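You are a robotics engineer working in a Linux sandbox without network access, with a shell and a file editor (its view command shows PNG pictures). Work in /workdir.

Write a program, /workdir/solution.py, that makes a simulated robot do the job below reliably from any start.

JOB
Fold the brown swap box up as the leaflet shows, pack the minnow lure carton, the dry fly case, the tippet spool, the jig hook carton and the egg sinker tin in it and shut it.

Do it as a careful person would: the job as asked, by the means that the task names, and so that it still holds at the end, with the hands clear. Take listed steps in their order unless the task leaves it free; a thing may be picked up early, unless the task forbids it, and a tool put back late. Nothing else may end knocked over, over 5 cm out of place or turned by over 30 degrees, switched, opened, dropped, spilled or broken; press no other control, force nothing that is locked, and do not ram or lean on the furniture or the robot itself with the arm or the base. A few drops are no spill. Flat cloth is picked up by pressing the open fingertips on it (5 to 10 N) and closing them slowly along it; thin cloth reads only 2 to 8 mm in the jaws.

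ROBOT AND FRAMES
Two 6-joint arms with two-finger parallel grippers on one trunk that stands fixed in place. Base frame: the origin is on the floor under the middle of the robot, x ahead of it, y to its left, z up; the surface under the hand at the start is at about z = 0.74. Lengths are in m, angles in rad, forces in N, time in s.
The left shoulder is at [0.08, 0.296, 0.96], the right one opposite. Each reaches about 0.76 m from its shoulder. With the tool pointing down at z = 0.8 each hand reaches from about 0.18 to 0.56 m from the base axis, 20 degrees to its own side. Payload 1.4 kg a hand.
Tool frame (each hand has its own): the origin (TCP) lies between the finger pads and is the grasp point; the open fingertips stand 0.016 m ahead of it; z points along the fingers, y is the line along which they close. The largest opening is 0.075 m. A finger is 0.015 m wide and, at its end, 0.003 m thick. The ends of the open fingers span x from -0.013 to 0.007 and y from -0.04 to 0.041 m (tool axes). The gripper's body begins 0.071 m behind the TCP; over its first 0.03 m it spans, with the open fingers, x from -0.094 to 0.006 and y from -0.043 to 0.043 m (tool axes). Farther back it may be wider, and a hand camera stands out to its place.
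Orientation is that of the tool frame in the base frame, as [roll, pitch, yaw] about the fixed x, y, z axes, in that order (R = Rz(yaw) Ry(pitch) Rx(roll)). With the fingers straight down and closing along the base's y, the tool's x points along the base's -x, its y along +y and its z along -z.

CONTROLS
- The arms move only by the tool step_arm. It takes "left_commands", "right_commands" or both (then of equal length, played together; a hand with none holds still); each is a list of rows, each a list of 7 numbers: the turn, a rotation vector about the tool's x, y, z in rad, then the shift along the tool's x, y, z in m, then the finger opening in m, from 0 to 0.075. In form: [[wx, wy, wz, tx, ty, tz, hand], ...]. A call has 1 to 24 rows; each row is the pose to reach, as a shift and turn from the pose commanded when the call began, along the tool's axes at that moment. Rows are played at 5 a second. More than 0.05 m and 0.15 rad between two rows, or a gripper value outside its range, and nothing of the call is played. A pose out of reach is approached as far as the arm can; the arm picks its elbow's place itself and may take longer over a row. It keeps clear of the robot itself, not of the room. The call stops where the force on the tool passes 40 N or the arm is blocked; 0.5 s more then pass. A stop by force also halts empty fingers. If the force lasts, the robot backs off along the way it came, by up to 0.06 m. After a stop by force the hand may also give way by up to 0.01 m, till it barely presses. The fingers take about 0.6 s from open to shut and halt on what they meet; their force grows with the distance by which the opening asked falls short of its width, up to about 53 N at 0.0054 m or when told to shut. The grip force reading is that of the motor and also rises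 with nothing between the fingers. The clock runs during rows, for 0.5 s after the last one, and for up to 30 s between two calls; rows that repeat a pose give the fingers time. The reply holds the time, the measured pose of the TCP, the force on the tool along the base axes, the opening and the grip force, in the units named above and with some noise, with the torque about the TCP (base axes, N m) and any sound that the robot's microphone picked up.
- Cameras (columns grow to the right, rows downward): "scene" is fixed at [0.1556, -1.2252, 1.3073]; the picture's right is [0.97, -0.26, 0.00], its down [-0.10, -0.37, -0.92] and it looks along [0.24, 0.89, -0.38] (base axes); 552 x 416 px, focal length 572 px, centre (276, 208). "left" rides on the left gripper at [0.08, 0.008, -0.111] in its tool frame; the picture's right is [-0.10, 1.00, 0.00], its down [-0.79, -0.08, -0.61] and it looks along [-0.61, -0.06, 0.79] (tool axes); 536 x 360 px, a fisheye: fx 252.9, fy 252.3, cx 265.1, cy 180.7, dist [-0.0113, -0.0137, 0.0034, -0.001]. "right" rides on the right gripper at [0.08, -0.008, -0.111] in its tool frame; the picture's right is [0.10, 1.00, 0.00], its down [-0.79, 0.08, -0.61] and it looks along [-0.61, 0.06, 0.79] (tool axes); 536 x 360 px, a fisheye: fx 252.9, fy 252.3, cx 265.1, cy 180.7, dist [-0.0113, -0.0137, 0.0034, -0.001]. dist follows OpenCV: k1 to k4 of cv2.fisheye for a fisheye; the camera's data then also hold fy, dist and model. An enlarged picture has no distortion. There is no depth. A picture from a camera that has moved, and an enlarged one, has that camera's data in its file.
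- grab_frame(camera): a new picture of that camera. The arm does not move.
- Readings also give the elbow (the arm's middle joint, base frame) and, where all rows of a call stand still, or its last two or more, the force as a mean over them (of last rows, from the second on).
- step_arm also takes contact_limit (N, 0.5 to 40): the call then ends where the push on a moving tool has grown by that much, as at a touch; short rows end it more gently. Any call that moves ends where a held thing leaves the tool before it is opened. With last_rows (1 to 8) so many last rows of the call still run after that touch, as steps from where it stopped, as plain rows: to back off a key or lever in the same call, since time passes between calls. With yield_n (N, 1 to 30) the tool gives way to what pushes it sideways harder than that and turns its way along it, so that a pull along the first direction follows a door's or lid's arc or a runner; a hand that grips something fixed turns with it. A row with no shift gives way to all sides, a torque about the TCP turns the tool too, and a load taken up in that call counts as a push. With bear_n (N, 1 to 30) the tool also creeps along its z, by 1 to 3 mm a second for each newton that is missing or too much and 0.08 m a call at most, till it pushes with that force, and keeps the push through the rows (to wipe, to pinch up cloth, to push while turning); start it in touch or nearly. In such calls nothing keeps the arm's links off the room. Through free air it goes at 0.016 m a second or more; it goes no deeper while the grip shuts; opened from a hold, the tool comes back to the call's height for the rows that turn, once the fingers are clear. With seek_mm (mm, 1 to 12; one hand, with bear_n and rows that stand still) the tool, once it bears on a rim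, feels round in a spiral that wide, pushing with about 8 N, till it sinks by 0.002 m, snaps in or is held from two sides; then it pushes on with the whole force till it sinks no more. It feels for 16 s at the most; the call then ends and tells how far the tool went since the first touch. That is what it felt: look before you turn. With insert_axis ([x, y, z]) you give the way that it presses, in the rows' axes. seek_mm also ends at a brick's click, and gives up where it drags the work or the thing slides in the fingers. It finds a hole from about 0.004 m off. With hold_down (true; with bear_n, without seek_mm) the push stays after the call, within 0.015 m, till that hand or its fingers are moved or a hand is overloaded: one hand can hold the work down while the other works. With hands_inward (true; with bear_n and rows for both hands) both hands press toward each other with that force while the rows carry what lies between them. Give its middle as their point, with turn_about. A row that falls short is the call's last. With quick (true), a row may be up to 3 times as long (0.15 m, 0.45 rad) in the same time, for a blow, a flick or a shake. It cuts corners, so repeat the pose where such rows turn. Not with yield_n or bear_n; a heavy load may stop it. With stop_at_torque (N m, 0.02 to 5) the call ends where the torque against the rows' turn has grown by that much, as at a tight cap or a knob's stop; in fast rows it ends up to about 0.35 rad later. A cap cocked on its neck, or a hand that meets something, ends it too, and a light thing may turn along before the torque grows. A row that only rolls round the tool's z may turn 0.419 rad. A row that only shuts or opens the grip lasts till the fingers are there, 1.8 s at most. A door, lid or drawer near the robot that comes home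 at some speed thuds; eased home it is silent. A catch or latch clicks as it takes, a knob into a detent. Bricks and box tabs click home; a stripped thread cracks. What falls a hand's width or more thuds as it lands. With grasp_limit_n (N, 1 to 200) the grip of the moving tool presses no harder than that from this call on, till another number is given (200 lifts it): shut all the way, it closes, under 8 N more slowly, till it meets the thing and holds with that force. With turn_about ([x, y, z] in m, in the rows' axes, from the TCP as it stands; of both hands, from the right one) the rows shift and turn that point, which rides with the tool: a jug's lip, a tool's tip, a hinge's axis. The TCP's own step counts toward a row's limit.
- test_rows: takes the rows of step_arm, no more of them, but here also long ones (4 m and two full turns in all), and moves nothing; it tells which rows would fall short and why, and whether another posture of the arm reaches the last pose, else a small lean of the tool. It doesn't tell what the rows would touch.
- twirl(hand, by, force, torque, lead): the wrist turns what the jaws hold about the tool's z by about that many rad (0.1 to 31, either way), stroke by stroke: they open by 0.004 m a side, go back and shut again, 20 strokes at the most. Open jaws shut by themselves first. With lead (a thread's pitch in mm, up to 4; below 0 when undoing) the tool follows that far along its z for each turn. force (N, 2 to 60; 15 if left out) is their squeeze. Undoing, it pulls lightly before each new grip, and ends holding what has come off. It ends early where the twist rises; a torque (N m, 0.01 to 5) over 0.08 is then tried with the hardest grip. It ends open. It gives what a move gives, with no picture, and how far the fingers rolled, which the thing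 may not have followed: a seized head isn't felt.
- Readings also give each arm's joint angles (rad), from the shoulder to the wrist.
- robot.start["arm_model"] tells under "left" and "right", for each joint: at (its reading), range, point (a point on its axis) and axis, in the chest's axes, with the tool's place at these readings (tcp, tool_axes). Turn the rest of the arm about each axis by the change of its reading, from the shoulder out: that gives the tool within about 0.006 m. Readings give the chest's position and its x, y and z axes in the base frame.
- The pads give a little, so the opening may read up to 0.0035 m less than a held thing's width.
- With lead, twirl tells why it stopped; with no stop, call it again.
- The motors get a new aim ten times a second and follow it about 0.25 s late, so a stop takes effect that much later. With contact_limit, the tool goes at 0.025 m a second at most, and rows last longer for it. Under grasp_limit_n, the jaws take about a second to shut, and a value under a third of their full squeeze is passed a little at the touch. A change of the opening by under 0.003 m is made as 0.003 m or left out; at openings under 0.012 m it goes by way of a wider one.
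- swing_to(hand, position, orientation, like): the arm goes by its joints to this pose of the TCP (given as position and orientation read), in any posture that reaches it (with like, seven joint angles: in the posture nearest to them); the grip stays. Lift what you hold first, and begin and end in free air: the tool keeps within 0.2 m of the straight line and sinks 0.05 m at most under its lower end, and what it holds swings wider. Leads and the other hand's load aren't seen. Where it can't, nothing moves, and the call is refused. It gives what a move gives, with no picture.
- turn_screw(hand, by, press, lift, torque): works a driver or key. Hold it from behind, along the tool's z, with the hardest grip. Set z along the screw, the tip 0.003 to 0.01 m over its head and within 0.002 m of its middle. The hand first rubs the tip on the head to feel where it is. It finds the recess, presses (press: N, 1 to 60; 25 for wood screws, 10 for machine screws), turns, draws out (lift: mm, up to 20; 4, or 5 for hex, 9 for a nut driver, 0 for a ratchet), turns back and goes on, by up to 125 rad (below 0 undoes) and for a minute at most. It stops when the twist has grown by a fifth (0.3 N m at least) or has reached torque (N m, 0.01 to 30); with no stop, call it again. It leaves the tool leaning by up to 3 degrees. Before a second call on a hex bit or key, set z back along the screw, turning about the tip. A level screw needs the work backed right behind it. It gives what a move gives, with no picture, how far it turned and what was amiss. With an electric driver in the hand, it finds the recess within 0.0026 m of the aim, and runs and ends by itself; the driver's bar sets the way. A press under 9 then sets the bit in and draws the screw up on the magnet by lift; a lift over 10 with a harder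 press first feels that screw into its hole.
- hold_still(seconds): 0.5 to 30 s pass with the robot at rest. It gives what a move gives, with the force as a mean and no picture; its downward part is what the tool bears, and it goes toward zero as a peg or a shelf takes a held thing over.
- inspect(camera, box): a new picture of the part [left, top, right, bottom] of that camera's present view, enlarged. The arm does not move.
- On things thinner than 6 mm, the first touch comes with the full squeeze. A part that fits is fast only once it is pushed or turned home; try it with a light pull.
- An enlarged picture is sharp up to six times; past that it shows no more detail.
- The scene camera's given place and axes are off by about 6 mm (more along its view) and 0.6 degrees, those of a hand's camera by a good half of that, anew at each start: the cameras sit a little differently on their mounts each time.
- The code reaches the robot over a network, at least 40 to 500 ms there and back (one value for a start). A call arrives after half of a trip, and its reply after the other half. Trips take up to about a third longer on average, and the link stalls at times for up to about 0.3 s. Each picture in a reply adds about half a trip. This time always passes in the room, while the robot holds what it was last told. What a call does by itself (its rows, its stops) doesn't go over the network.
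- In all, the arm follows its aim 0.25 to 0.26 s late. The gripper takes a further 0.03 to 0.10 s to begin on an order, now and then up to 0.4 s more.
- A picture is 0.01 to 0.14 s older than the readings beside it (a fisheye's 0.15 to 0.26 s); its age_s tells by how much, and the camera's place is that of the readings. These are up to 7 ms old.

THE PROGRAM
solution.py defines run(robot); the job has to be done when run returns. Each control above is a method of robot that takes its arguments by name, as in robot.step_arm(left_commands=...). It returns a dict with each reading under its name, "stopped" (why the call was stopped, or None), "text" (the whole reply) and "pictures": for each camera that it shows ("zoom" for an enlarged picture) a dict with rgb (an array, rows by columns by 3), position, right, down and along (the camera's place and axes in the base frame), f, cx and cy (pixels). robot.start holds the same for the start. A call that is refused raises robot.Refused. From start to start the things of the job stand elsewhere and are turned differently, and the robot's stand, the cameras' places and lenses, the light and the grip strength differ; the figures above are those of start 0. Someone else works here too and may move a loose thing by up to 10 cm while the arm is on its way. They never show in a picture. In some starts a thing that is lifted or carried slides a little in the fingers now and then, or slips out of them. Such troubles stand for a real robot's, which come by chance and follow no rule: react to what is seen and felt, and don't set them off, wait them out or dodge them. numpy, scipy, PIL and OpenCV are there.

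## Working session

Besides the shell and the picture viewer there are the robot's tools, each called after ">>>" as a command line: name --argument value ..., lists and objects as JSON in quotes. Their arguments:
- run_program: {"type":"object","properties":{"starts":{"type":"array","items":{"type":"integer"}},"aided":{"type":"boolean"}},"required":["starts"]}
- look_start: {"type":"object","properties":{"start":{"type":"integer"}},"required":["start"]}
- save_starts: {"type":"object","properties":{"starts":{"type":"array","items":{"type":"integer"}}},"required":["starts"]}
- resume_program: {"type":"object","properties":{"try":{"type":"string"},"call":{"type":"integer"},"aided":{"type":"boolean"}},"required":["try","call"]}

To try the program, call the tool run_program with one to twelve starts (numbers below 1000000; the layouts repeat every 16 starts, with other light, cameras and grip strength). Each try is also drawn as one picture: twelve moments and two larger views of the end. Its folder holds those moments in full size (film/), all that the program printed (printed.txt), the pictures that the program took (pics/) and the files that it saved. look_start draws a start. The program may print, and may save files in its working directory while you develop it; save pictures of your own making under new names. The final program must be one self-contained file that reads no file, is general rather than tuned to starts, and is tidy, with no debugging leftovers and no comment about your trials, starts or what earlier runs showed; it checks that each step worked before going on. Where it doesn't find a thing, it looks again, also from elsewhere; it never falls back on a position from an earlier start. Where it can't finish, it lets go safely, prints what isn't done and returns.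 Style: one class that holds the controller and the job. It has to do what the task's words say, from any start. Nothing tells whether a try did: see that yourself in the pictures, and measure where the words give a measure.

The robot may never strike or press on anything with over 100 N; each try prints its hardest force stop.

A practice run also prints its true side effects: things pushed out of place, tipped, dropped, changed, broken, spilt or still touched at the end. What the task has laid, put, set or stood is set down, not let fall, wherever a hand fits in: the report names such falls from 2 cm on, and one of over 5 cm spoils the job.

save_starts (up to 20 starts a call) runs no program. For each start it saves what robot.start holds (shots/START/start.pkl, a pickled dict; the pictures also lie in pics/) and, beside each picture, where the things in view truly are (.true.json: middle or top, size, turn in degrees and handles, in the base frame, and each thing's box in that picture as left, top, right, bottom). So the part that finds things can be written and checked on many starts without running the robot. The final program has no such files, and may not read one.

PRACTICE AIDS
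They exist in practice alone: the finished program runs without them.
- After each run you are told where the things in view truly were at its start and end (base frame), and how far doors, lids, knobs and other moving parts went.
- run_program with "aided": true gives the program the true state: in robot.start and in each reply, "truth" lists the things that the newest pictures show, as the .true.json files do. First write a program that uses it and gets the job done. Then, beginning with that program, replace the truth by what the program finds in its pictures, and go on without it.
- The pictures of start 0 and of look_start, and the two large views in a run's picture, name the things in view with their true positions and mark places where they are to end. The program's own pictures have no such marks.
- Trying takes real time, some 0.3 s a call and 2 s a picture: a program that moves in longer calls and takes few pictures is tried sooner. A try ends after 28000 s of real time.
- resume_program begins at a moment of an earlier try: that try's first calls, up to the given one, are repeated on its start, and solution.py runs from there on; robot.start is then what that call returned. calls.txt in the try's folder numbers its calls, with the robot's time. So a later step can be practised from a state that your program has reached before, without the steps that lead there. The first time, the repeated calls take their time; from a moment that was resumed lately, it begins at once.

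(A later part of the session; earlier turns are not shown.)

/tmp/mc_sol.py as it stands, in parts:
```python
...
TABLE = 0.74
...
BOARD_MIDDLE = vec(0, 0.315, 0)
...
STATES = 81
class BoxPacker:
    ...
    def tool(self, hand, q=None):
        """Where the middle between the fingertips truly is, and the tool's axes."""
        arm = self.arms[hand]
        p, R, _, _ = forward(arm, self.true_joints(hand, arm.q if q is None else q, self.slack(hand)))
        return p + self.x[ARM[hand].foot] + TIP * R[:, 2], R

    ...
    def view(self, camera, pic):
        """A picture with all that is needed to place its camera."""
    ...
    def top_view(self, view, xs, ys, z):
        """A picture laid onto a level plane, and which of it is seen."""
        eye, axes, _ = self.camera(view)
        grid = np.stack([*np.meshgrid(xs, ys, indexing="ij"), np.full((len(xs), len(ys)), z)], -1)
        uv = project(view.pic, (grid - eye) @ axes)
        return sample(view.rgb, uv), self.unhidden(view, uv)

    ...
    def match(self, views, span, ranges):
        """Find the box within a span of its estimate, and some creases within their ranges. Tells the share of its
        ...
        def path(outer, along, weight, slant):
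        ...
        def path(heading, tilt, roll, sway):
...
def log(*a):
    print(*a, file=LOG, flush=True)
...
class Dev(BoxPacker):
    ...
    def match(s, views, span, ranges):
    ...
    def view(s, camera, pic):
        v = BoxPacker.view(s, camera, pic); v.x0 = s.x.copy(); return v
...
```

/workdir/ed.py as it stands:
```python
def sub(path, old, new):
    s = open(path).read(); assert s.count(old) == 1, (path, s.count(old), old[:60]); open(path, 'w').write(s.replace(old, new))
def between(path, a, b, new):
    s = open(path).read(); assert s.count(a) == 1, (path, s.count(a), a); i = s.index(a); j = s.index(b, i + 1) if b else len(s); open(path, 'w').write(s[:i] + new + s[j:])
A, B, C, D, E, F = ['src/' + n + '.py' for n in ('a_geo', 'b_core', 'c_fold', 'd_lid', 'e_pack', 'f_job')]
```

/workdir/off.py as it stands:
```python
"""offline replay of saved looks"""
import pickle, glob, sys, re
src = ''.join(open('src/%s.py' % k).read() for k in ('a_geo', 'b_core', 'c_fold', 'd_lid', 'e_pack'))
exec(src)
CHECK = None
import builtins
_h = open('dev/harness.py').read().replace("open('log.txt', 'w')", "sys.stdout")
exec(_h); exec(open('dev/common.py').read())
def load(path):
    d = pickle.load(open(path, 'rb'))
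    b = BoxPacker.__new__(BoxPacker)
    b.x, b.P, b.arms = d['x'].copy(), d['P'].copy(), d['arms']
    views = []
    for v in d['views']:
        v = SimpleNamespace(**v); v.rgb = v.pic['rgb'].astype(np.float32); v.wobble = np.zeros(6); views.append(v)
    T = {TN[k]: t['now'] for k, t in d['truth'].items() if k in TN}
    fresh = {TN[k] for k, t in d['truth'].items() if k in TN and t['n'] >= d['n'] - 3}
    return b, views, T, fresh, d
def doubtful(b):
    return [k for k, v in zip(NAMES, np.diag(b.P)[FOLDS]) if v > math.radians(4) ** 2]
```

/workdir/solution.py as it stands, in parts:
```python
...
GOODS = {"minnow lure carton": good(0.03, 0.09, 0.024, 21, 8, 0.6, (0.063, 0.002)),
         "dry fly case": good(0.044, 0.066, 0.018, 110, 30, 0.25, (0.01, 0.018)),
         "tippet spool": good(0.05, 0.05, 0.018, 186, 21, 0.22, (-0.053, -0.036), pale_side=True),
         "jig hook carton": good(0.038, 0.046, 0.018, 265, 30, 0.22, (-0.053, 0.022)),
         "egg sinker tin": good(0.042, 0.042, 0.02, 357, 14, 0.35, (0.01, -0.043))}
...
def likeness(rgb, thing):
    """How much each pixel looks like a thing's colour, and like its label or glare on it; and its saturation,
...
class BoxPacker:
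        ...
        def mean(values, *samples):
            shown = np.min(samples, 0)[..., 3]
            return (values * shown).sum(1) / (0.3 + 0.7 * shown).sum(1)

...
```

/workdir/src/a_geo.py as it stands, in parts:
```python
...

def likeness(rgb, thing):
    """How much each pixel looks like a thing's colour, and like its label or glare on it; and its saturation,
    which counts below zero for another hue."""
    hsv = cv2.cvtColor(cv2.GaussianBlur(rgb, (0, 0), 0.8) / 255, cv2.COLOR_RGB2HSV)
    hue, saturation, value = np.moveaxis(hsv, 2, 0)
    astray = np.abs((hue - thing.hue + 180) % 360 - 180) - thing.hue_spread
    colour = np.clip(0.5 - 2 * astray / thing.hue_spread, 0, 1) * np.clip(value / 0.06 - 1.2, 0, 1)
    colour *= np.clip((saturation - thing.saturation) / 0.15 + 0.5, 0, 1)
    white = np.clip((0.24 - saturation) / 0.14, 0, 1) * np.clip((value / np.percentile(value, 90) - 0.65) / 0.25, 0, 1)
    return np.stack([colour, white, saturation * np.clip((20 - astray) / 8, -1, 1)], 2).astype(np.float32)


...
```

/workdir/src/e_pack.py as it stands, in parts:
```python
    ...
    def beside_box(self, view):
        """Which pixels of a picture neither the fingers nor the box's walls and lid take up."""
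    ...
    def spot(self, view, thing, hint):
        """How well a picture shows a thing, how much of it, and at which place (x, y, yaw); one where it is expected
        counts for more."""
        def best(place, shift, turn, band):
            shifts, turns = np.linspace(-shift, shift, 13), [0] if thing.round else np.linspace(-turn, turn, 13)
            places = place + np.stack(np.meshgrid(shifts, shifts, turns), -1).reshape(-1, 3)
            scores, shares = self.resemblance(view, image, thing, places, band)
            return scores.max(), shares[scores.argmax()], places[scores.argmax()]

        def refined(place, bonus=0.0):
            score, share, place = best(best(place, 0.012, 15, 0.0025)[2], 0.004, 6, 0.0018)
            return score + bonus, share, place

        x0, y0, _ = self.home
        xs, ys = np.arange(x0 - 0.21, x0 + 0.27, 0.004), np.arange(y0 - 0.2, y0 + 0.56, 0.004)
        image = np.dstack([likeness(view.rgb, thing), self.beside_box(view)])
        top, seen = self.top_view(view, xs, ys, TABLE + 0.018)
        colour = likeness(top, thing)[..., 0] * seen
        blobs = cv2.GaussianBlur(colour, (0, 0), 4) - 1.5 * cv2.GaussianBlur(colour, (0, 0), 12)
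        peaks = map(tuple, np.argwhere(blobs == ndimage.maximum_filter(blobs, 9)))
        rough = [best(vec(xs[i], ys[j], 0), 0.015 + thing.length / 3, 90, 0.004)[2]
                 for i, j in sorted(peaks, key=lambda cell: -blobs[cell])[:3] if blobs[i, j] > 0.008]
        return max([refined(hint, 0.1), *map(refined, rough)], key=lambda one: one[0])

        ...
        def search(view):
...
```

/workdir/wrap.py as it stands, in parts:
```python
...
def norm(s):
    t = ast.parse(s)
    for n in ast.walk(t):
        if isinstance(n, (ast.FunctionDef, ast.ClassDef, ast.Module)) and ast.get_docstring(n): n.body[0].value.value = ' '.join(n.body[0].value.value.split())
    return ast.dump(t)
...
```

View /workdir/v/c_070.jpg

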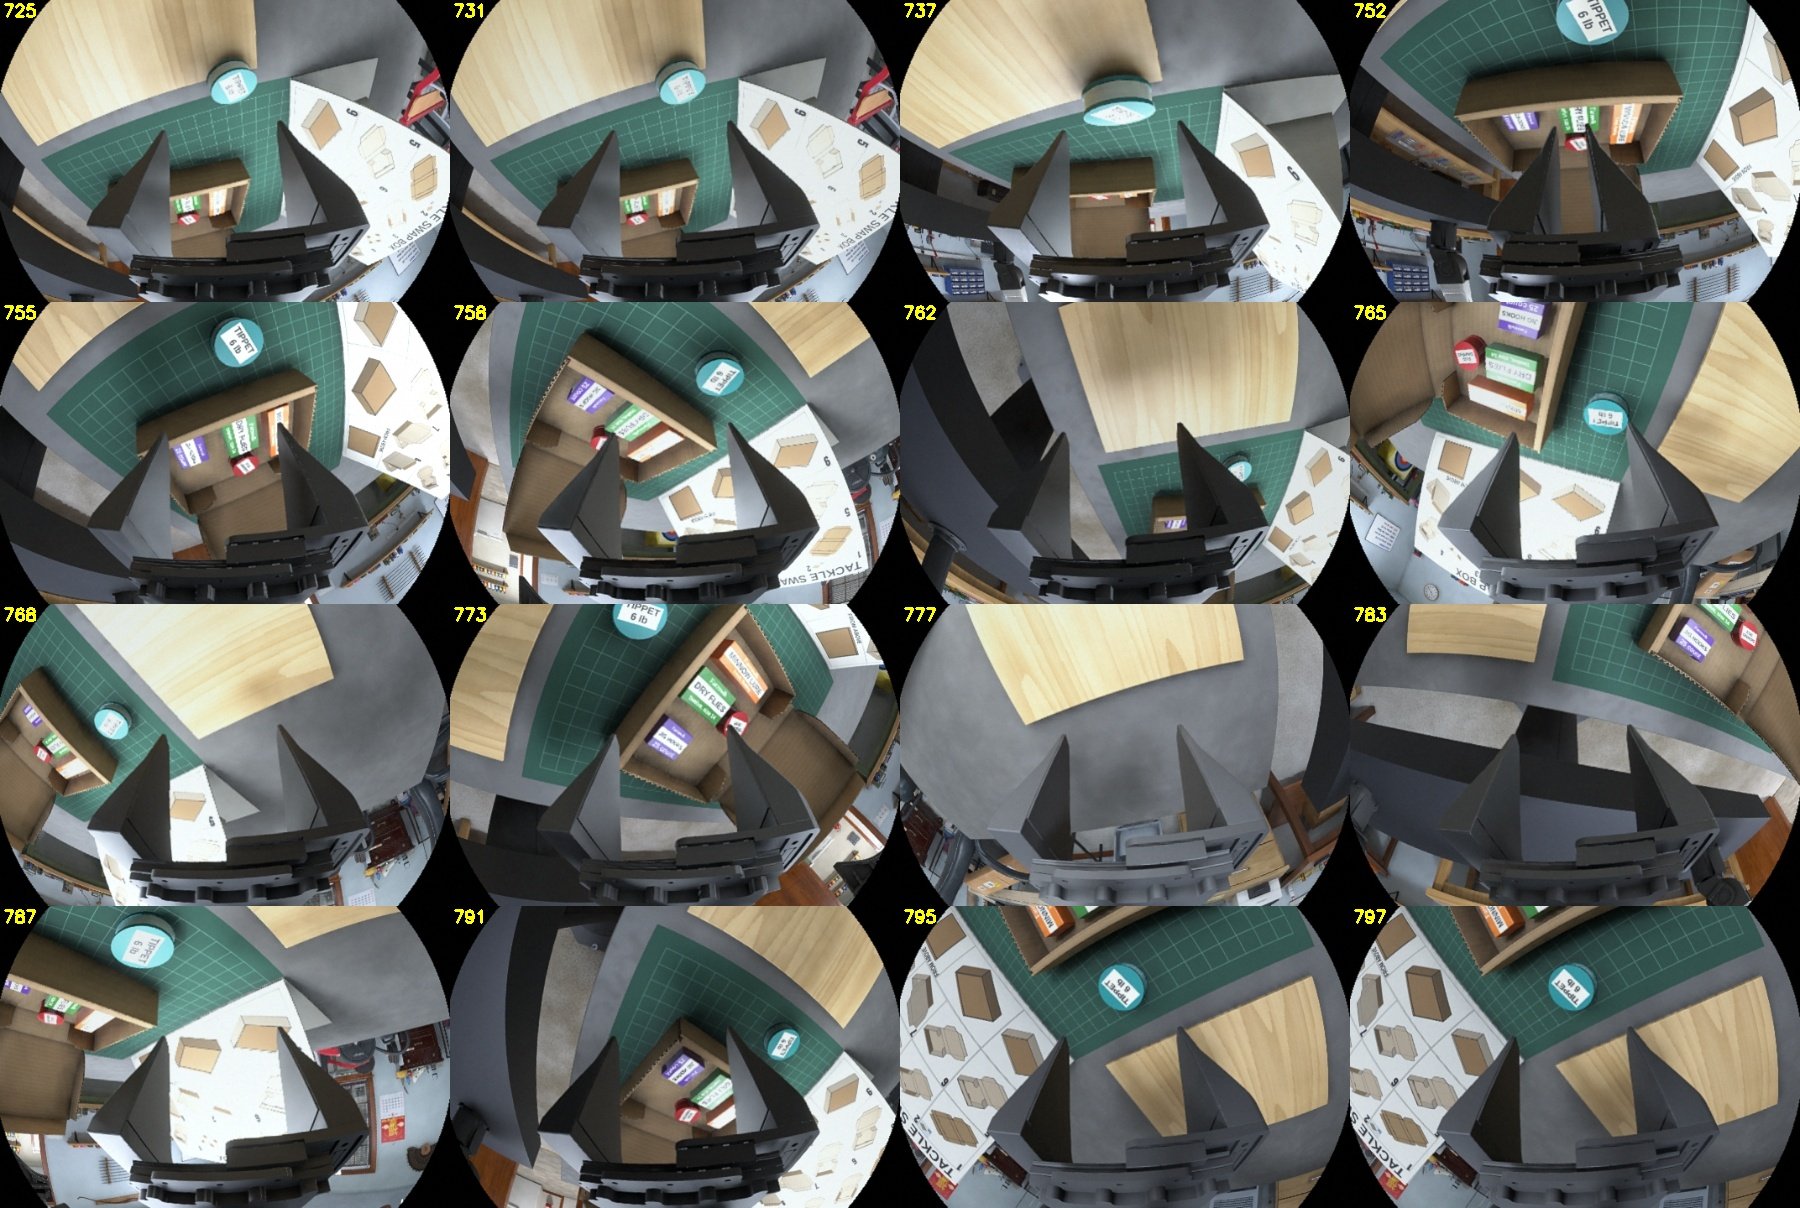

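```bash
cd /workdir && cat t55.py; echo -----; cat t56.py; ls -d runs/* | awk -F/ '{print $2}' | cut -d_ -f1 | uniq -c | tail -22 | tr '\n' ';'; ls runs/*/g_*.pkl | wc -l; python3 - <<'EOF'
import cv2,numpy as np
import solution as S
d='runs/070_start731211/pics/'
A=[]
for n in (755,758,787,795):
    rgb=cv2.imread(d+'%d_left.png'%n)[:,:,::-1].astype(np.float32)
    L=S.likeness(np.ascontiguousarray(rgb),S.GOODS['tippet spool'])
    A.append(np.vstack([rgb[:,:,::-1],np.dstack([L[...,0]*255]*3)]))
cv2.imwrite('v/l.jpg',cv2.resize(np.hstack(A),None,fx=.7,fy=.7))
rgb=cv2.imread(d+'795_left.png')[:,:,::-1].astype(np.float32)
hsv=cv2.cvtColor(cv2.GaussianBlur(np.ascontiguousarray(rgb),(0,0),.8)/255,cv2.COLOR_RGB2HSV)
print('mat',np.percentile(hsv[30:80,340:420].reshape(-1,3),[10,50,90],axis=0).round(2))
print('spool',hsv[86:92,270:276].reshape(-1,3).mean(0),hsv[112:116,252:256].reshape(-1,3).mean(0))
EOF
```

```text
from off import *
from multiprocessing import Pool
def one(path):
    cv2.setNumThreads(1)
    b,views,T,fresh,d=load(path); v=views[0]; b.home=d['home']; out=[]
    if v.camera!='left': return []
    tip=b.tool('left')[0]
    for n in GOODS:
        t=d['truth'].get(n)
        if not(t and t['n']==d['n']): continue
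        c=np.array(t['centre']); bx=d['truth']['brown swap box']['centre']
        if np.hypot(c[0]-bx[0],c[1]-bx[1])<.14 or np.linalg.norm(tip[:2]-c[:2])>.03 or tip[2]>.79: continue
        thing=GOODS[n]; image=np.dstack([likeness(v.rgb,thing),b.beside_box(v)]); res=[]
        for lv in (0,.004,.008,.012,.016):
            b.foot=lambda places: places*(1,1,0)+(TABLE+lv)*UP
            def best(place, shift, turn, band):
                shifts, turns = np.linspace(-shift, shift, 13), [0] if thing.round else np.linspace(-turn, turn, 7)
                places = place + np.stack(np.meshgrid(shifts, shifts, turns), -1).reshape(-1, 3)
                scores, shares = b.resemblance(v, image, thing, places, band)
                return scores.max(), shares[scores.argmax()], places[scores.argmax()]
            p=vec(*tip[:2],t['yaw']+90)
            s,sh,p=best(best(best(p,.02,6,.003)[2],.006,6,.0025)[2],.003,3,.0018); res.append((s,p))
        out.append((path.split('/')[1],d['n'],n[:6],round((c[2]-.74-thing.height/2)*1e3),t['tilt'],[round(r[0],2) for r in res],round(np.linalg.norm(res[0][1][:2]-res[2][1][:2])*1e3)))
    return out
if __name__=='__main__':
    fs=sorted(glob.glob('runs/057_start30/g_*.pkl')+glob.glob('runs/064*/g_*.pkl'))
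    with Pool(2) as p: R=sum(p.map(one,fs,10),[])
    for r in sorted(R,key=lambda r:(r[2],r[3])): print(r[0][4:],*r[1:5],*r[5],'par',r[6],'best',4*int(np.argmax(r[5])))
-----
"""regression fingerprint of the vision code"""
from off import *
import json
cv2.setNumThreads(1)
for p in sorted(glob.glob('runs/064_start94/m_*.pkl'))[::7]:
    b,views,T,fresh,d=load(p); b.home=d['home']
    r=b.match(views,d['span'],d['ranges']); print(p[-14:],'%.6f %.4f %.8f'%(*r,np.abs(b.x).sum()))
for p in sorted(glob.glob('runs/064_start94/g_*.pkl'))[::12]:
    b,views,T,fresh,d=load(p); b.home=d['home']
    print(p[-10:],*['%.7f'%(s+sh+pl.sum()) for s,sh,pl in [b.spot(views[0],t,vec(.4,0,0)) for t in [*GOODS.values(),*upset(GOODS['dry fly case'])]]])
for s in (1,7,14):
    st=pickle.load(open('shots/%d/start.pkl'%s,'rb')); b=BoxPacker(SimpleNamespace(start=st)); b.find()
    v=b.view('left',st['pictures']['left']); b.fit(v,b.finger_edges,[14,8,4]); print('%.9f'%np.abs(b.x).sum(),v.hidden.sum(),b.find_blank([v]))
      1 049;      4 050;      4 051;      4 052;      4 053;      4 054;      6 055;     10 056;     10 057;     12 058;      1 059;      1 060;      1 061;     12 062;     12 063;     12 064;     12 065;      8 066;      5 067;     12 068;     12 069;     12 070;3156
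mat [[169.39   0.36   0.32]
 [170.49   0.38   0.33]
 [171.7    0.39   0.38]]
spool [187.00558      0.54992795   0.6835165 ] [186.78516      0.6835255    0.64057577][ WARN:0@0.292] global loadsave.cpp:1063 imwrite_ Unsupported depth image for selected encoder is fallbacked to CV_8U.
```

View /workdir/v/l.jpg

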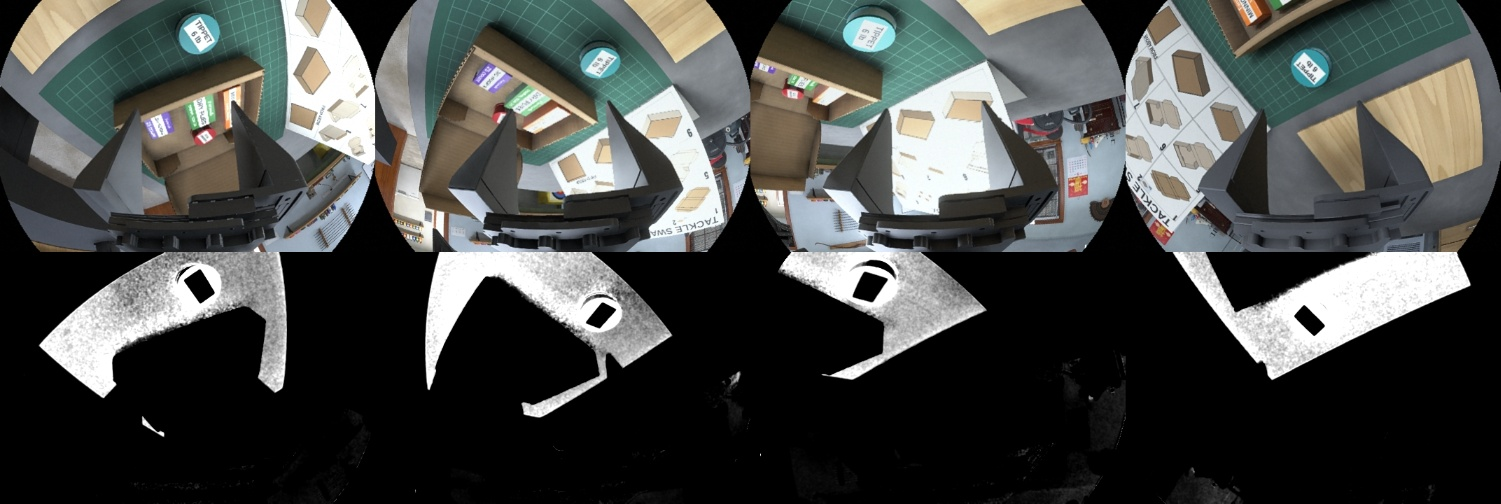

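```bash
cd /workdir && cat off.py; nproc; cat > t57.py <<'EOF'
from off import *
from multiprocessing import Pool
def one(path):
    cv2.setNumThreads(1)
    try: b,views,T,fresh,d=load(path)
    except Exception as e: return None
    v=views[0]; b.home=d['home']
    if v.camera!='left': return None
    hsv=cv2.cvtColor(cv2.GaussianBlur(v.rgb,(0,0),.8)/255,cv2.COLOR_RGB2HSV)
    h,s,val=np.moveaxis(hsv,2,0)
    x0,y0,_=b.home
    top,seen=b.top_view(v,np.arange(x0-.14,x0+.14,.004),np.arange(y0-.3,y0+.18,.004),TABLE)
    H,S_,V=np.moveaxis(cv2.cvtColor(top.astype(np.float32)/255,cv2.COLOR_RGB2HSV),2,0)
    m=seen&(abs(H-160)<30)&(S_>.15)
    mat=np.percentile(H[m],[10,50,90]) if m.sum()>800 else [np.nan]*3
    g=(abs(h-160)<25)&(s>.2)&(val>.1)
    sp=(abs(h-190)<16)&(s>.35)&(val>.4)
    fl=(abs(h-115)<30)&(s>.3)&(val>.4)
    return (path.split('/')[1],*mat,np.median(h[g]) if g.any() else np.nan,g.mean()*100,np.median(h[sp]) if sp.sum()>600 else np.nan,np.median(h[fl]) if fl.sum()>600 else np.nan)
if __name__=='__main__':
    import warnings; warnings.simplefilter('ignore')
    fs=sorted(glob.glob('runs/05[5-9]*/g_*.pkl')+glob.glob('runs/06*/g_*.pkl'))[::2]
    with Pool(2) as p: R=[r for r in p.map(one,fs,10) if r]
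    rows=[]
    for k in sorted({r[0] for r in R}):
        a=np.array([r[1:] for r in R if r[0]==k]); m=np.nanmedian(a,0)
        rows.append((m[1],'%-14s mat %.0f %.0f %.0f (pics %.0f..%.0f) spool %.0f fly %.0f'%(k,*m[:3],np.nanmin(a[:,1]),np.nanmax(a[:,1]),m[5],m[6])))
    for r in sorted(rows)[::3]+sorted(rows)[-4:]: print(r[1])
EOF
time python3 t57.py
```

```text
"""offline replay of saved looks"""
import pickle, glob, sys, re
src = ''.join(open('src/%s.py' % k).read() for k in ('a_geo', 'b_core', 'c_fold', 'd_lid', 'e_pack'))
exec(src)
CHECK = None
import builtins
_h = open('dev/harness.py').read().replace("open('log.txt', 'w')", "sys.stdout")
exec(_h); exec(open('dev/common.py').read())
def load(path):
    d = pickle.load(open(path, 'rb'))
    b = BoxPacker.__new__(BoxPacker)
    b.x, b.P, b.arms = d['x'].copy(), d['P'].copy(), d['arms']
    views = []
    for v in d['views']:
        v = SimpleNamespace(**v); v.rgb = v.pic['rgb'].astype(np.float32); v.wobble = np.zeros(6); views.append(v)
    T = {TN[k]: t['now'] for k, t in d['truth'].items() if k in TN}
    fresh = {TN[k] for k, t in d['truth'].items() if k in TN and t['n'] >= d['n'] - 3}
    return b, views, T, fresh, d
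def doubtful(b):
    return [k for k, v in zip(NAMES, np.diag(b.P)[FOLDS]) if v > math.radians(4) ** 2]
2
064_start94    mat 133 136 139 (pics 133..138) spool nan fly 109
068_start153   mat 140 144 147 (pics 142..146) spool 178 fly 108
056_start12    mat 142 145 148 (pics 144..146) spool 179 fly 109
057_start9     mat 141 146 149 (pics 144..147) spool 177 fly 111
058_start55    mat 144 147 149 (pics 146..148) spool 178 fly 111
067_start137   mat 144 149 151 (pics 147..150) spool 177 fly 112
064_start81    mat 146 149 151 (pics 148..150) spool 180 fly 112
056_start3     mat 144 150 152 (pics 149..150) spool 181 fly 112
067_start174   mat 149 151 153 (pics 151..151) spool nan fly 104
056_start5     mat 149 152 154 (pics 151..153) spool 181 fly 112
068_start149   mat 150 152 154 (pics 151..153) spool 181 fly 113
057_start26    mat 150 153 155 (pics 151..154) spool 180 fly 112
063_start59    mat 151 154 156 (pics 153..155) spool 180 fly 117
056_start11    mat 148 154 158 (pics 151..154) spool 180 fly 110
068_start151   mat 149 154 156 (pics 154..154) spool 181 fly 116
055_start8     mat 152 154 156 (pics 153..155) spool 181 fly 116
060_start43    mat 152 156 158 (pics 155..157) spool nan fly 117
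059_start43    mat 153 156 158 (pics 155..157) spool nan fly 119
068_start146   mat 155 157 158 (pics 155..157) spool 180 fly 115
062_start54    mat 152 157 161 (pics 156..158) spool 183 fly 117
063_start65    mat 156 158 159 (pics 157..159) spool 182 fly 118
058_start45    mat 155 158 161 (pics 157..159) spool 183 fly 118
055_start23    mat 154 159 161 (pics 157..161) spool 182 fly 118
064_start77    mat 157 159 163 (pics 159..160) spool 183 fly 120
057_start30    mat 157 160 162 (pics 159..160) spool 183 fly 118
056_start10    mat 158 161 163 (pics 159..162) spool 182 fly 123
062_start61    mat 161 163 165 (pics 162..164) spool 185 fly 118
068_start152   mat 162 163 166 (pics 163..165) spool 185 fly 127
058_start44    mat 164 165 166 (pics 164..166) spool 185 fly 126
062_start56    mat 164 166 168 (pics 165..168) spool 186 fly 108
058_start46    mat 166 168 170 (pics 167..169) spool 188 fly 125
057_start39    mat 159 180 183 (pics 179..180) spool 179 fly 133
058_start46    mat 166 168 170 (pics 167..169) spool 188 fly 125
062_start49    mat 167 170 174 (pics 169..173) spool 188 fly 131
058_start38    mat 172 175 178 (pics 172..176) spool 175 fly 134
057_start39    mat 159 180 183 (pics 179..180) spool 179 fly 133
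real	0m9.107s
user	0m6.532s
sys	0m0.886s
```

```bash
cd /workdir && cat > t58.py <<'EOF'
"""spot results on saved views -> pickle"""
from off import *
from multiprocessing import Pool
def one(path):
    cv2.setNumThreads(1)
    b,views,T,fresh,d=load(path); v=views[0]; b.home=d['home']; out=[]
    if v.camera!='left' or len(b.x)!=STATES: return out
    for n in ('tippet spool','dry fly case'):
        s,sh,p=b.spot(v,GOODS[n],(b.home+BOARD_MIDDLE)*(1,1,0)); t=d['truth'].get(n)
        out.append((path,n,s,sh,p,t['centre'] if t and t['n']==d['n'] else None,np.linalg.norm(p[:2]-b.tool('left')[0][:2])))
    return out
if __name__=='__main__':
    fs=sorted(sum([glob.glob('runs/%s/g_*.pkl'%k) for k in '064_start94 068_start153 064_start81 063_start65 062_start61 062_start56 058_start46 062_start49 058_start38 057_start39'.split()],[]))
    with Pool(2) as p: R=sum(p.map(one,fs,5),[])
    pickle.dump(R,open(sys.argv[1],'wb')); print(len(R))
EOF
time python3 t58.py /tmp/old.pkl
cat > /tmp/e.py <<'EOF'
from ed import *
sub(A, '''def likeness(rgb, thing):
    """How much each pixel looks like a thing's colour, and like its label or glare on it; and its saturation,
    which counts below zero for another hue."""
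''', '''def mat_hue(cells):
    """The green mat's hue, from the colours of cells of the table, if it takes up more of them than goods could."""
    hue, saturation, _ = cv2.cvtColor(cells.reshape(1, -1, 3) / 255, cv2.COLOR_RGB2HSV)[0].T
    green = hue[(np.abs(hue - 160) < 32) & (saturation > 0.15)]
    return np.median(green) if len(green) > 700 else np.inf


def likeness(rgb, thing, mat):
    """How much each pixel looks like a thing's colour rather than the mat's hue, and like its label or glare on it;
    and its saturation, which counts below zero for another hue."""
''')
sub(A, '''    colour *= np.clip((saturation - thing.saturation) / 0.15 + 0.5, 0, 1)
''', '''    colour *= np.clip((saturation - thing.saturation) / 0.15 + 0.5, 0, 1) * np.clip(np.abs(hue - mat) / 4 - 1, 0, 1)
''')
sub(E, '''        image = np.dstack([likeness(view.rgb, thing), self.beside_box(view)])
        top, seen = self.top_view(view, xs, ys, TABLE + 0.018)
        colour = likeness(top, thing)[..., 0] * seen
''', '''        top, seen = self.top_view(view, xs, ys, TABLE + 0.018)
        mat = mat_hue(top * seen[..., None])
        image = np.dstack([likeness(view.rgb, thing, mat), self.beside_box(view)])
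        colour = likeness(top, thing, mat)[..., 0] * seen
''')
EOF
PYTHONPATH=. python3 /tmp/e.py; grep -n "likeness(" src/*; time python3 t58.py /tmp/new.pkl
cat > /tmp/cmp.py <<'EOF'
import pickle,numpy as np
O,N=[pickle.load(open('/tmp/%s.pkl'%k,'rb')) for k in ('old','new')]
ok=lambda r: r[2]>max(.55,1.42-r[3]) and r[6]<.17
err=lambda r: np.nan if r[5] is None else np.linalg.norm(r[4][:2]-r[5][:2])*1e3
print('accepted',sum(map(ok,O)),sum(map(ok,N)),'wrong',sum(ok(r) and err(r)>8 for r in O),sum(ok(r) and err(r)>8 for r in N))
for o,n in zip(O,N):
    if ok(o)!=ok(n) or (ok(n) and (abs(o[2]-n[2])>.08 or np.linalg.norm(o[4][:2]-n[4][:2])>.002)):
        print(o[0][5:],o[1][:3],'%.2f %.2f e%.0f -> %.2f %.2f e%.0f'%(o[2],o[3],err(o),n[2],n[3],err(n)))
EOF
python3 /tmp/cmp.py
```

```text
840
src/a_geo.py:275:def likeness(rgb, thing, mat):
src/e_pack.py:72:        image = np.dstack([likeness(view.rgb, thing, mat), self.beside_box(view)])
src/e_pack.py:73:        colour = likeness(top, thing, mat)[..., 0] * seen
840
accepted 314 335 wrong 183 188
057_start39/g_0078.pkl tip 0.43 0.51 e242 -> 0.92 1.00 e0
057_start39/g_0610.pkl tip 0.34 1.00 e564 -> 0.95 1.00 e1
057_start39/g_0645.pkl tip 0.30 1.00 e216 -> 0.64 1.00 e6
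057_start39/g_0694.pkl tip 0.37 1.00 e264 -> 0.94 1.00 e1
057_start39/g_0718.pkl tip 0.35 1.00 e245 -> 0.88 1.00 e1
057_start39/g_0747.pkl tip 0.42 1.00 e231 -> 0.87 1.00 e1
057_start39/g_0749.pkl tip 0.41 0.80 e235 -> 0.88 1.00 e1
057_start39/g_0755.pkl tip 0.16 1.00 e234 -> 0.94 1.00 e2
058_start38/g_0117.pkl tip 0.38 0.52 e229 -> 0.89 1.00 e6
058_start38/g_0494.pkl tip 0.39 1.00 e368 -> 0.88 1.00 e4
058_start38/g_0523.pkl tip 0.20 0.80 e211 -> 0.76 1.00 e6
058_start38/g_0599.pkl tip 0.38 0.50 e264 -> 0.86 1.00 e5
058_start46/g_0110.pkl tip 0.39 0.97 e26 -> 0.81 0.70 e10
058_start46/g_0113.pkl tip 0.40 1.00 e360 -> 0.92 1.00 e7
058_start46/g_0625.pkl tip 0.38 0.60 e290 -> 0.97 1.00 e7
058_start46/g_0631.pkl tip 0.39 1.00 e366 -> 0.98 1.00 e7
058_start46/g_0638.pkl tip 0.39 1.00 e247 -> 0.90 1.00 e15
058_start46/g_0699.pkl tip 0.31 1.00 e489 -> 0.92 1.00 e10
062_start56/g_0115.pkl tip 0.36 1.00 e536 -> 0.91 0.70 e5
062_start56/g_0594.pkl tip 0.33 1.00 e539 -> 0.89 0.61 e5
064_start94/g_0720.pkl dry 0.19 0.14 e122 -> 0.70 1.00 e10
real	1m4.527s
user	1m37.244s
sys	0m29.084s

real	1m5.768s
user	1m37.049s
sys	0m32.720s
```

```bash
cd /workdir && python3 - <<'EOF'
import glob,cv2,numpy as np,re
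num=lambda p:int(re.search(r'/(\d+)_\w+\.png',p).group(1))
L=[p for p in sorted(glob.glob('runs/070_start731214/pics/*_left.png'),key=num) if 835<=num(p)<=1005]
print([num(p) for p in L])
A=[]
for p in L[:30]:
    im=cv2.resize(cv2.imread(p)[:300,68:468],(300,225)); cv2.putText(im,str(num(p)),(3,16),0,.55,(0,255,255),2); A.append(im)
while len(A)%6: A.append(A[0]*0)
cv2.imwrite('v/c2.jpg',np.vstack([np.hstack(A[i:i+6]) for i in range(0,len(A),6)]))
EOF
```

```text
[843, 846, 850, 863, 866, 871, 884, 888, 891, 895, 898, 903, 920, 923, 929, 943, 946, 949, 969, 972, 977, 1000, 1002, 1005]
```

View /workdir/v/c2.jpg

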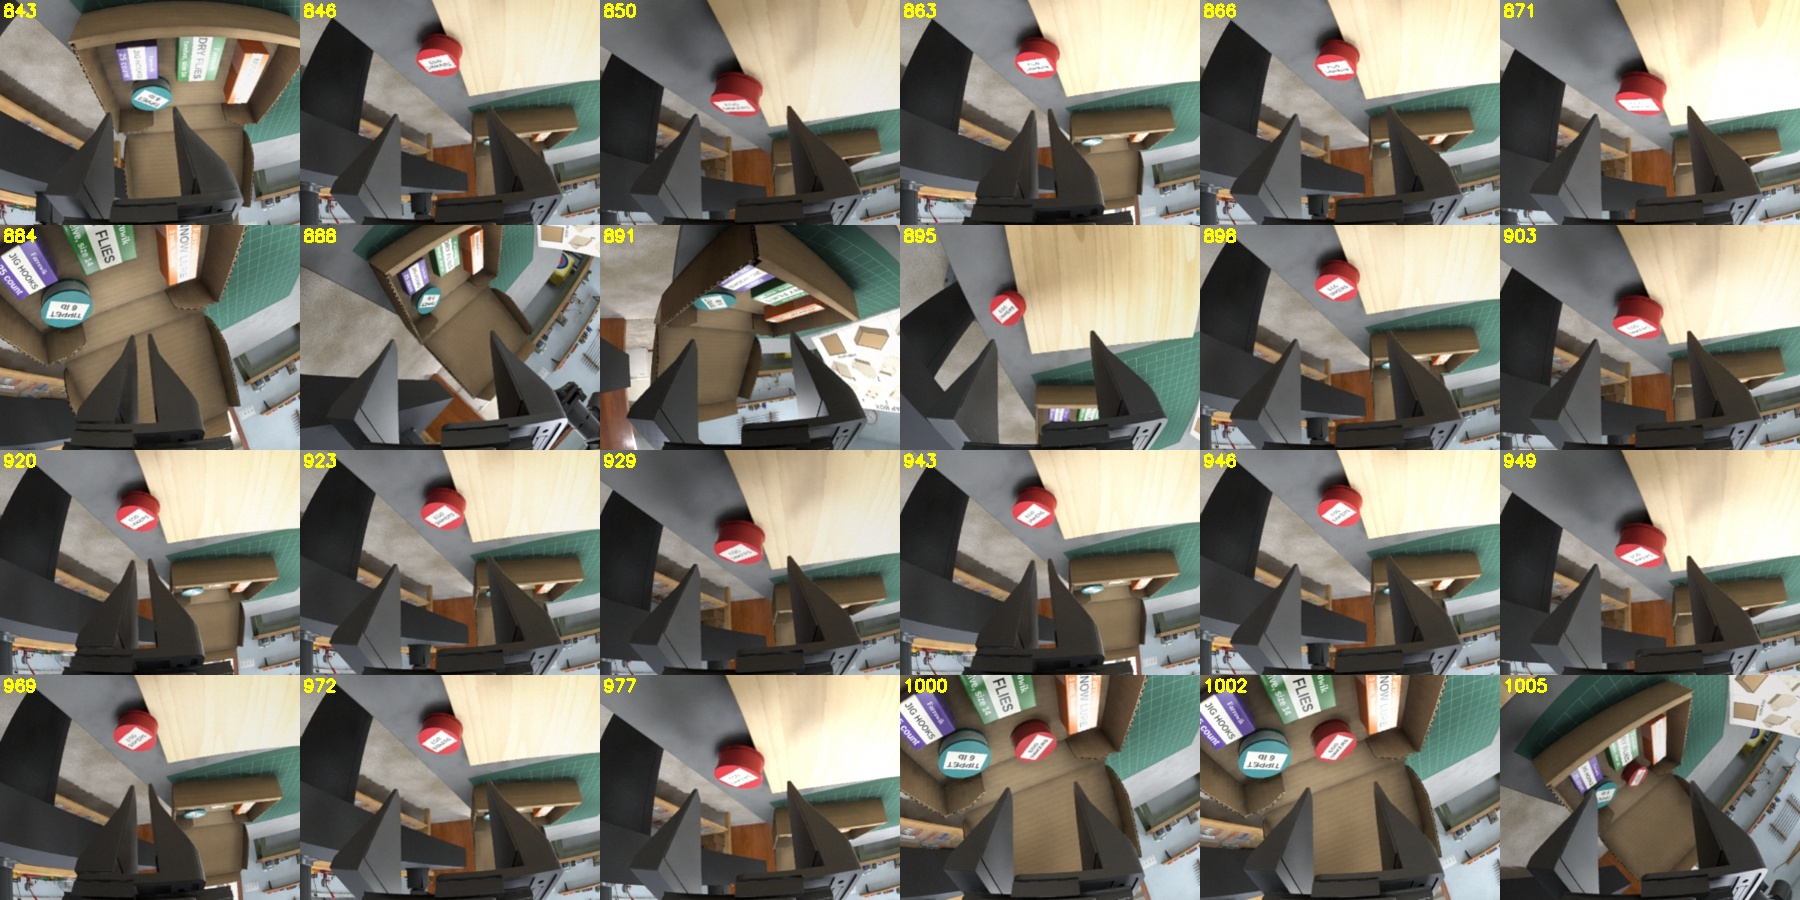

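```bash
cd /workdir; for r in 068_start190 068_start157; do echo == $r; awk '/===== pack/,/===== shut/' runs/$r/log.txt | grep -A5 "egg si 1[01]\." | grep -v "^  fit\|^--" | cut -c1-190; done; echo; python3 - <<'EOF'
import glob,re,collections
R=collections.defaultdict(list)
for f in sorted(glob.glob('runs/05[5-9]*/log.txt')+glob.glob('runs/06*/log.txt')):
    L=open(f).read().split('\n'); name=None
    for i,l in enumerate(L):
        m=re.match(r'  spot \d+ l (.{6}).* 1[01]\.\d\d',l)
        if m: name=m.group(1)
        if ' grasp left' in l and name:
            gap=float(re.search(r'gap ([\d.]+)',l).group(1)); g=float(re.search(r'grip ([-\d.]+)',l).group(1))
            z=float(re.search(r'tip \[(.*?)\]',l).group(1).split()[2])
            nxt=[x for x in L[i+1:i+14] if ' laid ' in x or 'left the tool' in x or '  spot' in x]
            ok=bool(nxt) and ' laid ' in nxt[0]
            R[name].append((ok,gap,g,z,f.split('/')[1]))
import numpy as np
for k,v in R.items():
    a=np.array([x[1:4] for x in v if x[0]])
    print(k,len(v),'ok',len(a),np.percentile(a,[2,50,98],axis=0).T.round(4).tolist())
    for x in v:
        if not x[0]: print('     ',x[1:], int(x[4].split('start')[1])%16)
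EOF
```

```text
== 068_start190
  spot 749 l egg si 10.82  [-126.  251.]
# 760 astride left t 1337.8 tip [-125.7  250.    12.1] miss [ 0.1 -1.1 -0.8] [-0.1  0.2 -0.1] F [-1.7 -0.2 -1.8] gap 0.0695 grip 0.1
# 761 grasp left t 1341.8 tip [-128.   251.2   11.8] miss [-1.7  0.8 -1.1] [0.2 0.1 0.3] F [ 5.2 -1.4 -1.7] gap 0.0194 grip 1.1
  spot 767 l egg si 0.12  [ -3. -34.]
  spot 770 l egg si 0.11  [ 19. -39.]
  spot 773 l egg si 0.11  [  0. -62.]
  spot 784 l egg si 10.79  [-124.  236.]
# 790 astride left t 1378.3 tip [-124.5  236.4   11.5] miss [-0.2  1.  -1. ] [-0.  -0.   0.1] F [ 3.3 -2.   0.2] gap 0.07 grip 0.0
# 791 grasp left t 1380.9 tip [-122.7  232.8   15.5] miss [ 0.1 -2.9  2.8] [0.  0.2 0.1] F [-0.6  0.4  0. ] gap 0.0396 grip 13.2
# 792 STOP stopped in row 4 (left hand): the held thing left the tool; the commanded pose is now the 
  remark sync left True
  remark sync right True
  spot 805 l egg si 10.79  [-127.  237.]
# 810 astride left t 1397.7 tip [-126.5  238.2   12.8] miss [0.3 0.7 0.1] [-0.  -0.   0.1] F [ 2.5 -0.8  0.3] gap 0.0704 grip 0.1
# 811 grasp left t 1400.3 tip [-126.9  237.7   11.6] miss [-0.3  0.5 -1.2] [0.3 0.4 0.1] F [-2.2  0.7  1.1] gap 0.0342 grip 0.1
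# 812 STOP stopped in row 1 (left hand): the held thing left the tool; the commanded pose is now the 
  remark sync left True
  remark sync right True
  spot 824 l egg si 10.83  [-127.  221.]
# 829 astride left t 1417.4 tip [-127.4  222.    13. ] miss [-0.1  1.3 -0.1] [ 0.1  0.3 -0.1] F [-1.2 -0.6 -2.4] gap 0.0695 grip 0.1
# 830 grasp left t 1420.0 tip [-127.7  221.4   13.3] miss [-0.7  0.9  0.2] [0.  0.3 0. ] F [ 2.7 -0.5 -0.3] gap 0.0403 grip 7.3
  look 0833 0.94 231/247  d 2 3 0 at 365 -216 -19 
# 838 laid left t 1432.5 tip [ 16.4 -48.2  19.5] miss [ 4.3 -7.  17.4] [-2.  -1.   0.1] F [-3.1  4.5  4.9] gap 0.0401 grip 6.2
  spot 842 l egg si 0.87  [ 18. -54.]
== 068_start157
  spot 612 l egg si 10.82  [-84. 291.]
# 617 astride left t 1250.7 tip [-82.8 290.2  13.8] miss [ 0.6 -0.6  0.9] [-0.  -0.3 -0.1] F [ 3.9 -0.1 -0.2] gap 0.0696 grip 0.1
# 618 grasp left t 1253.5 tip [-84.3 291.4  11.3] miss [-1.2  0.7 -1.7] [-0.2  0.8  0.4] F [-2.8 -0.4 -0.1] gap 0.0456 grip 5.9
  look 0621 0.80 345/429  d 2 0 1 at 409 -107 1 
# 628 laid left t 1270.8 tip [ 11.1 -44.7  14.3] miss [ 1.1 -1.5 12.2] [-0.9 -0.2  0.1] F [-0.6  0.9  4.1] gap 0.0456 grip 5.7
  spot 632 l egg si 1.07  [ 12. -46.]

dry fl 58 ok 55 [[0.0437, 0.0438, 0.0445], [6.0, 7.4, 14.056], [8.108, 10.7, 14.484]]
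      (0.0438, 8.8, 11.9, '062_start54') 6
      (0.0723, 0.1, 35.2, '068_start146') 2
      (0.0438, 8.3, 9.2, '068_start157') 13
tippet 52 ok 52 [[0.0485, 0.0491, 0.0521], [5.4, 9.75, 12.488], [2.132, 10.7, 13.594]]
jig ho 60 ok 52 [[0.0371, 0.0374, 0.0377], [6.304, 10.55, 12.298], [8.408, 10.9, 16.586]]
      (0.0663, 0.1, 35.4, '062_start58') 10
      (0.0658, 0.0, 34.9, '062_start58') 10
      (0.0661, 0.1, 35.4, '064_start82') 2
      (0.0663, 0.0, 35.7, '067_start137') 9
      (0.066, 0.1, 35.3, '067_start137') 9
      (0.0662, 0.0, 35.6, '068_start147') 3
      (0.0657, 0.0, 36.5, '068_start153') 9
      (0.0661, 0.0, 37.1, '068_start153') 9
egg si 65 ok 52 [[0.0387, 0.0413, 0.0447], [5.3, 9.7, 15.928], [5.528, 11.85, 15.698]]
      (0.0414, 10.9, 8.0, '063_start54') 6
      (0.0371, 9.4, 13.0, '063_start78') 14
      (0.0703, 0.1, 35.7, '064_start94') 14
      (0.0334, 0.0, 13.9, '064_start94') 14
      (0.0327, 0.1, 9.2, '064_start94') 14
      (0.0359, 11.0, 6.1, '064_start94') 14
      (0.0335, 0.1, 5.8, '064_start94') 14
      (0.0324, 0.1, 7.3, '064_start94') 14
      (0.033, 0.5, 3.5, '064_start94') 14
      (0.0332, 0.4, 5.7, '064_start94') 14
      (0.0194, 1.1, 11.8, '068_start190') 14
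      (0.0396, 13.2, 15.5, '068_start190') 14
      (0.0342, 0.1, 11.6, '068_start190') 14
minnow 64 ok 54 [[0.0291, 0.0295, 0.0345], [5.3, 8.55, 12.37], [8.5, 12.4, 17.964]]
      (0.044, 0.1, 34.1, '062_start49') 1
      (0.0435, 0.0, 34.9, '062_start49') 1
      (0.0435, 0.2, 34.6, '062_start49') 1
      (0.0331, 8.3, 13.1, '062_start53') 5
      (0.0347, 6.8, 15.6, '063_start65') 1
      (0.0345, 5.6, 15.2, '063_start65') 1
      (0.034, 6.1, 16.6, '064_start81') 1
      (0.0575, 0.1, 39.2, '064_start94') 14
      (0.0327, 7.9, 19.3, '064_start94') 14
      (0.0293, 12.5, 11.1, '068_start154') 10
```

```bash
cd /workdir && cat > t59.py <<'EOF'
import glob,re,collections,sys,numpy as np
R=collections.defaultdict(lambda: collections.defaultdict(list))
for f in sorted(sum([glob.glob('runs/%s*/log.txt'%k) for k in sys.argv[1:]],[])):
    L=open(f).read().split('\n'); name=None; lay=int(f.split('start')[1].split('/')[0])%16
    for i,l in enumerate(L):
        m=re.match(r'  spot \d+ l (.{6}).* 1[01]\.\d\d',l)
        if m: name=m.group(1)
        if ' laid left' in l and name:
            tip=np.array(re.search(r'tip \[(.*?)\]',l).group(1).split(),float)
            for x in L[i+1:i+12]:
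                m=re.match(r'  spot \d+ l %s (\d\.\d\d).*\[([^\[]*)\]$'%name,x)
                if m and float(m.group(1))>.7:
                    R[name][lay].append(np.array(m.group(2).split(),float)-tip[:2]); break
for k,v in R.items():
    print(k,' | '.join('%d: %s'%(lay,' '.join('%.0f'%-d[1] for d in v[lay])) for lay in sorted(v)))
EOF
python3 t59.py 062 063 064 066 067 068; grep -n "^def pose" -A8 src/a_geo.py; grep -n "^def lean" -A6 src/a_geo.py; sed -n 281,300p src/a_geo.py >/dev/null
```

```text
minnow 0: -2 | 1: 2 2 5 4 4 | 2: 2 -4 -6 -8 | 3: -5 5 | 5: -1 0 | 6: -4 -5 -1 -4 | 7: 2 6 | 8: 6 0 | 9: 1 4 | 10: 8 8 | 11: 3 | 12: 0 11 | 13: 5 10 | 14: 3 3 2 3 -6 -5 | 15: -6 9 5
dry fl 0: 1 | 1: 2 2 -1 | 2: 1 -6 -8 -1 | 3: -3 -0 | 4: -5 | 5: -1 -2 -2 | 6: -15 -2 -2 -4 -1 | 7: -1 -2 0 | 8: 3 -3 -0 | 9: -5 -5 -2 -2 -4 -4 | 10: -4 -8 -4 | 11: -3 | 12: -1 1 -3 | 13: 0 -0 -1 | 14: -2 -8 -4 -10 -3 -2 -10 | 15: -2 -1 -3
tippet 0: -1 | 1: 12 12 9 | 2: 1 4 -1 -1 | 3: -3 -2 | 4: -3 | 5: -2 -2 -2 | 6: 4 -0 -0 0 | 7: 6 2 -1 | 8: 4 1 4 | 9: 4 -0 -8 -3 -2 -2 | 10: -2 10 -2 | 11: -4 | 12: 2 3 | 13: -12 -9 -2 | 14: 7 3 -1 -3 2 -3 -3 4 | 15: -5 1 1
jig ho 0: -0 | 1: -3 4 -1 | 2: -0 -4 -12 0 | 3: -6 -7 | 4: -6 | 5: -2 -4 -4 | 6: -3 -1 -4 -5 | 7: -5 -6 | 8: -3 -4 -3 | 9: -4 -2 -6 -3 -3 -2 | 10: 2 -4 -6 | 11: -4 | 12: -4 -5 | 13: -2 -1 -4 | 14: -10 -8 -9 -3 -4 -10 | 15: -5 -1 -2
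egg si 0: 4 | 1: -1 1 2 1 | 2: 6 0 4 13 | 3: 2 -1 | 4: 3 | 5: -3 -2 -2 | 6: 10 5 2 5 | 7: 3 1 -7 | 8: 1 -5 -0 | 9: 10 8 7 10 4 8 | 10: 5 5 5 | 11: 2 | 12: 1 -5 | 13: 0 -0 1 | 14: 5 10 14 5 5 5 6 1 | 15: -0 -2 -4
78:def pose(p=None, R=None, gap=None, force=(0, 0, 0), finger=0, at=(0, 0, 0)):
79-    """A place for the middle between the fingertips, or for one of them, and the force to push with there."""
80-    return SimpleNamespace(p=p, R=R, gap=gap, force=np.asarray(force, float), finger=finger, at=np.asarray(at, float))
81-
82-
83-def axes(z, y):
84-    """Tool axes with the fingers along z, closing as nearly along y as they can."""
85-    z = unit(np.asarray(z, float))
86-    y = unit(y - z * (z @ y))
90:def lean(heading, tilt, roll=0):
91-    """Tool axes: fingers down, rolled about the vertical, then tipped so that they point toward a heading."""
92-    return rz(heading) @ ry(-tilt) @ rz(roll - heading) @ DOWN
93-
94-
95-def squared(M):
96-    """The rotation nearest to a matrix of rounded axes."""
```

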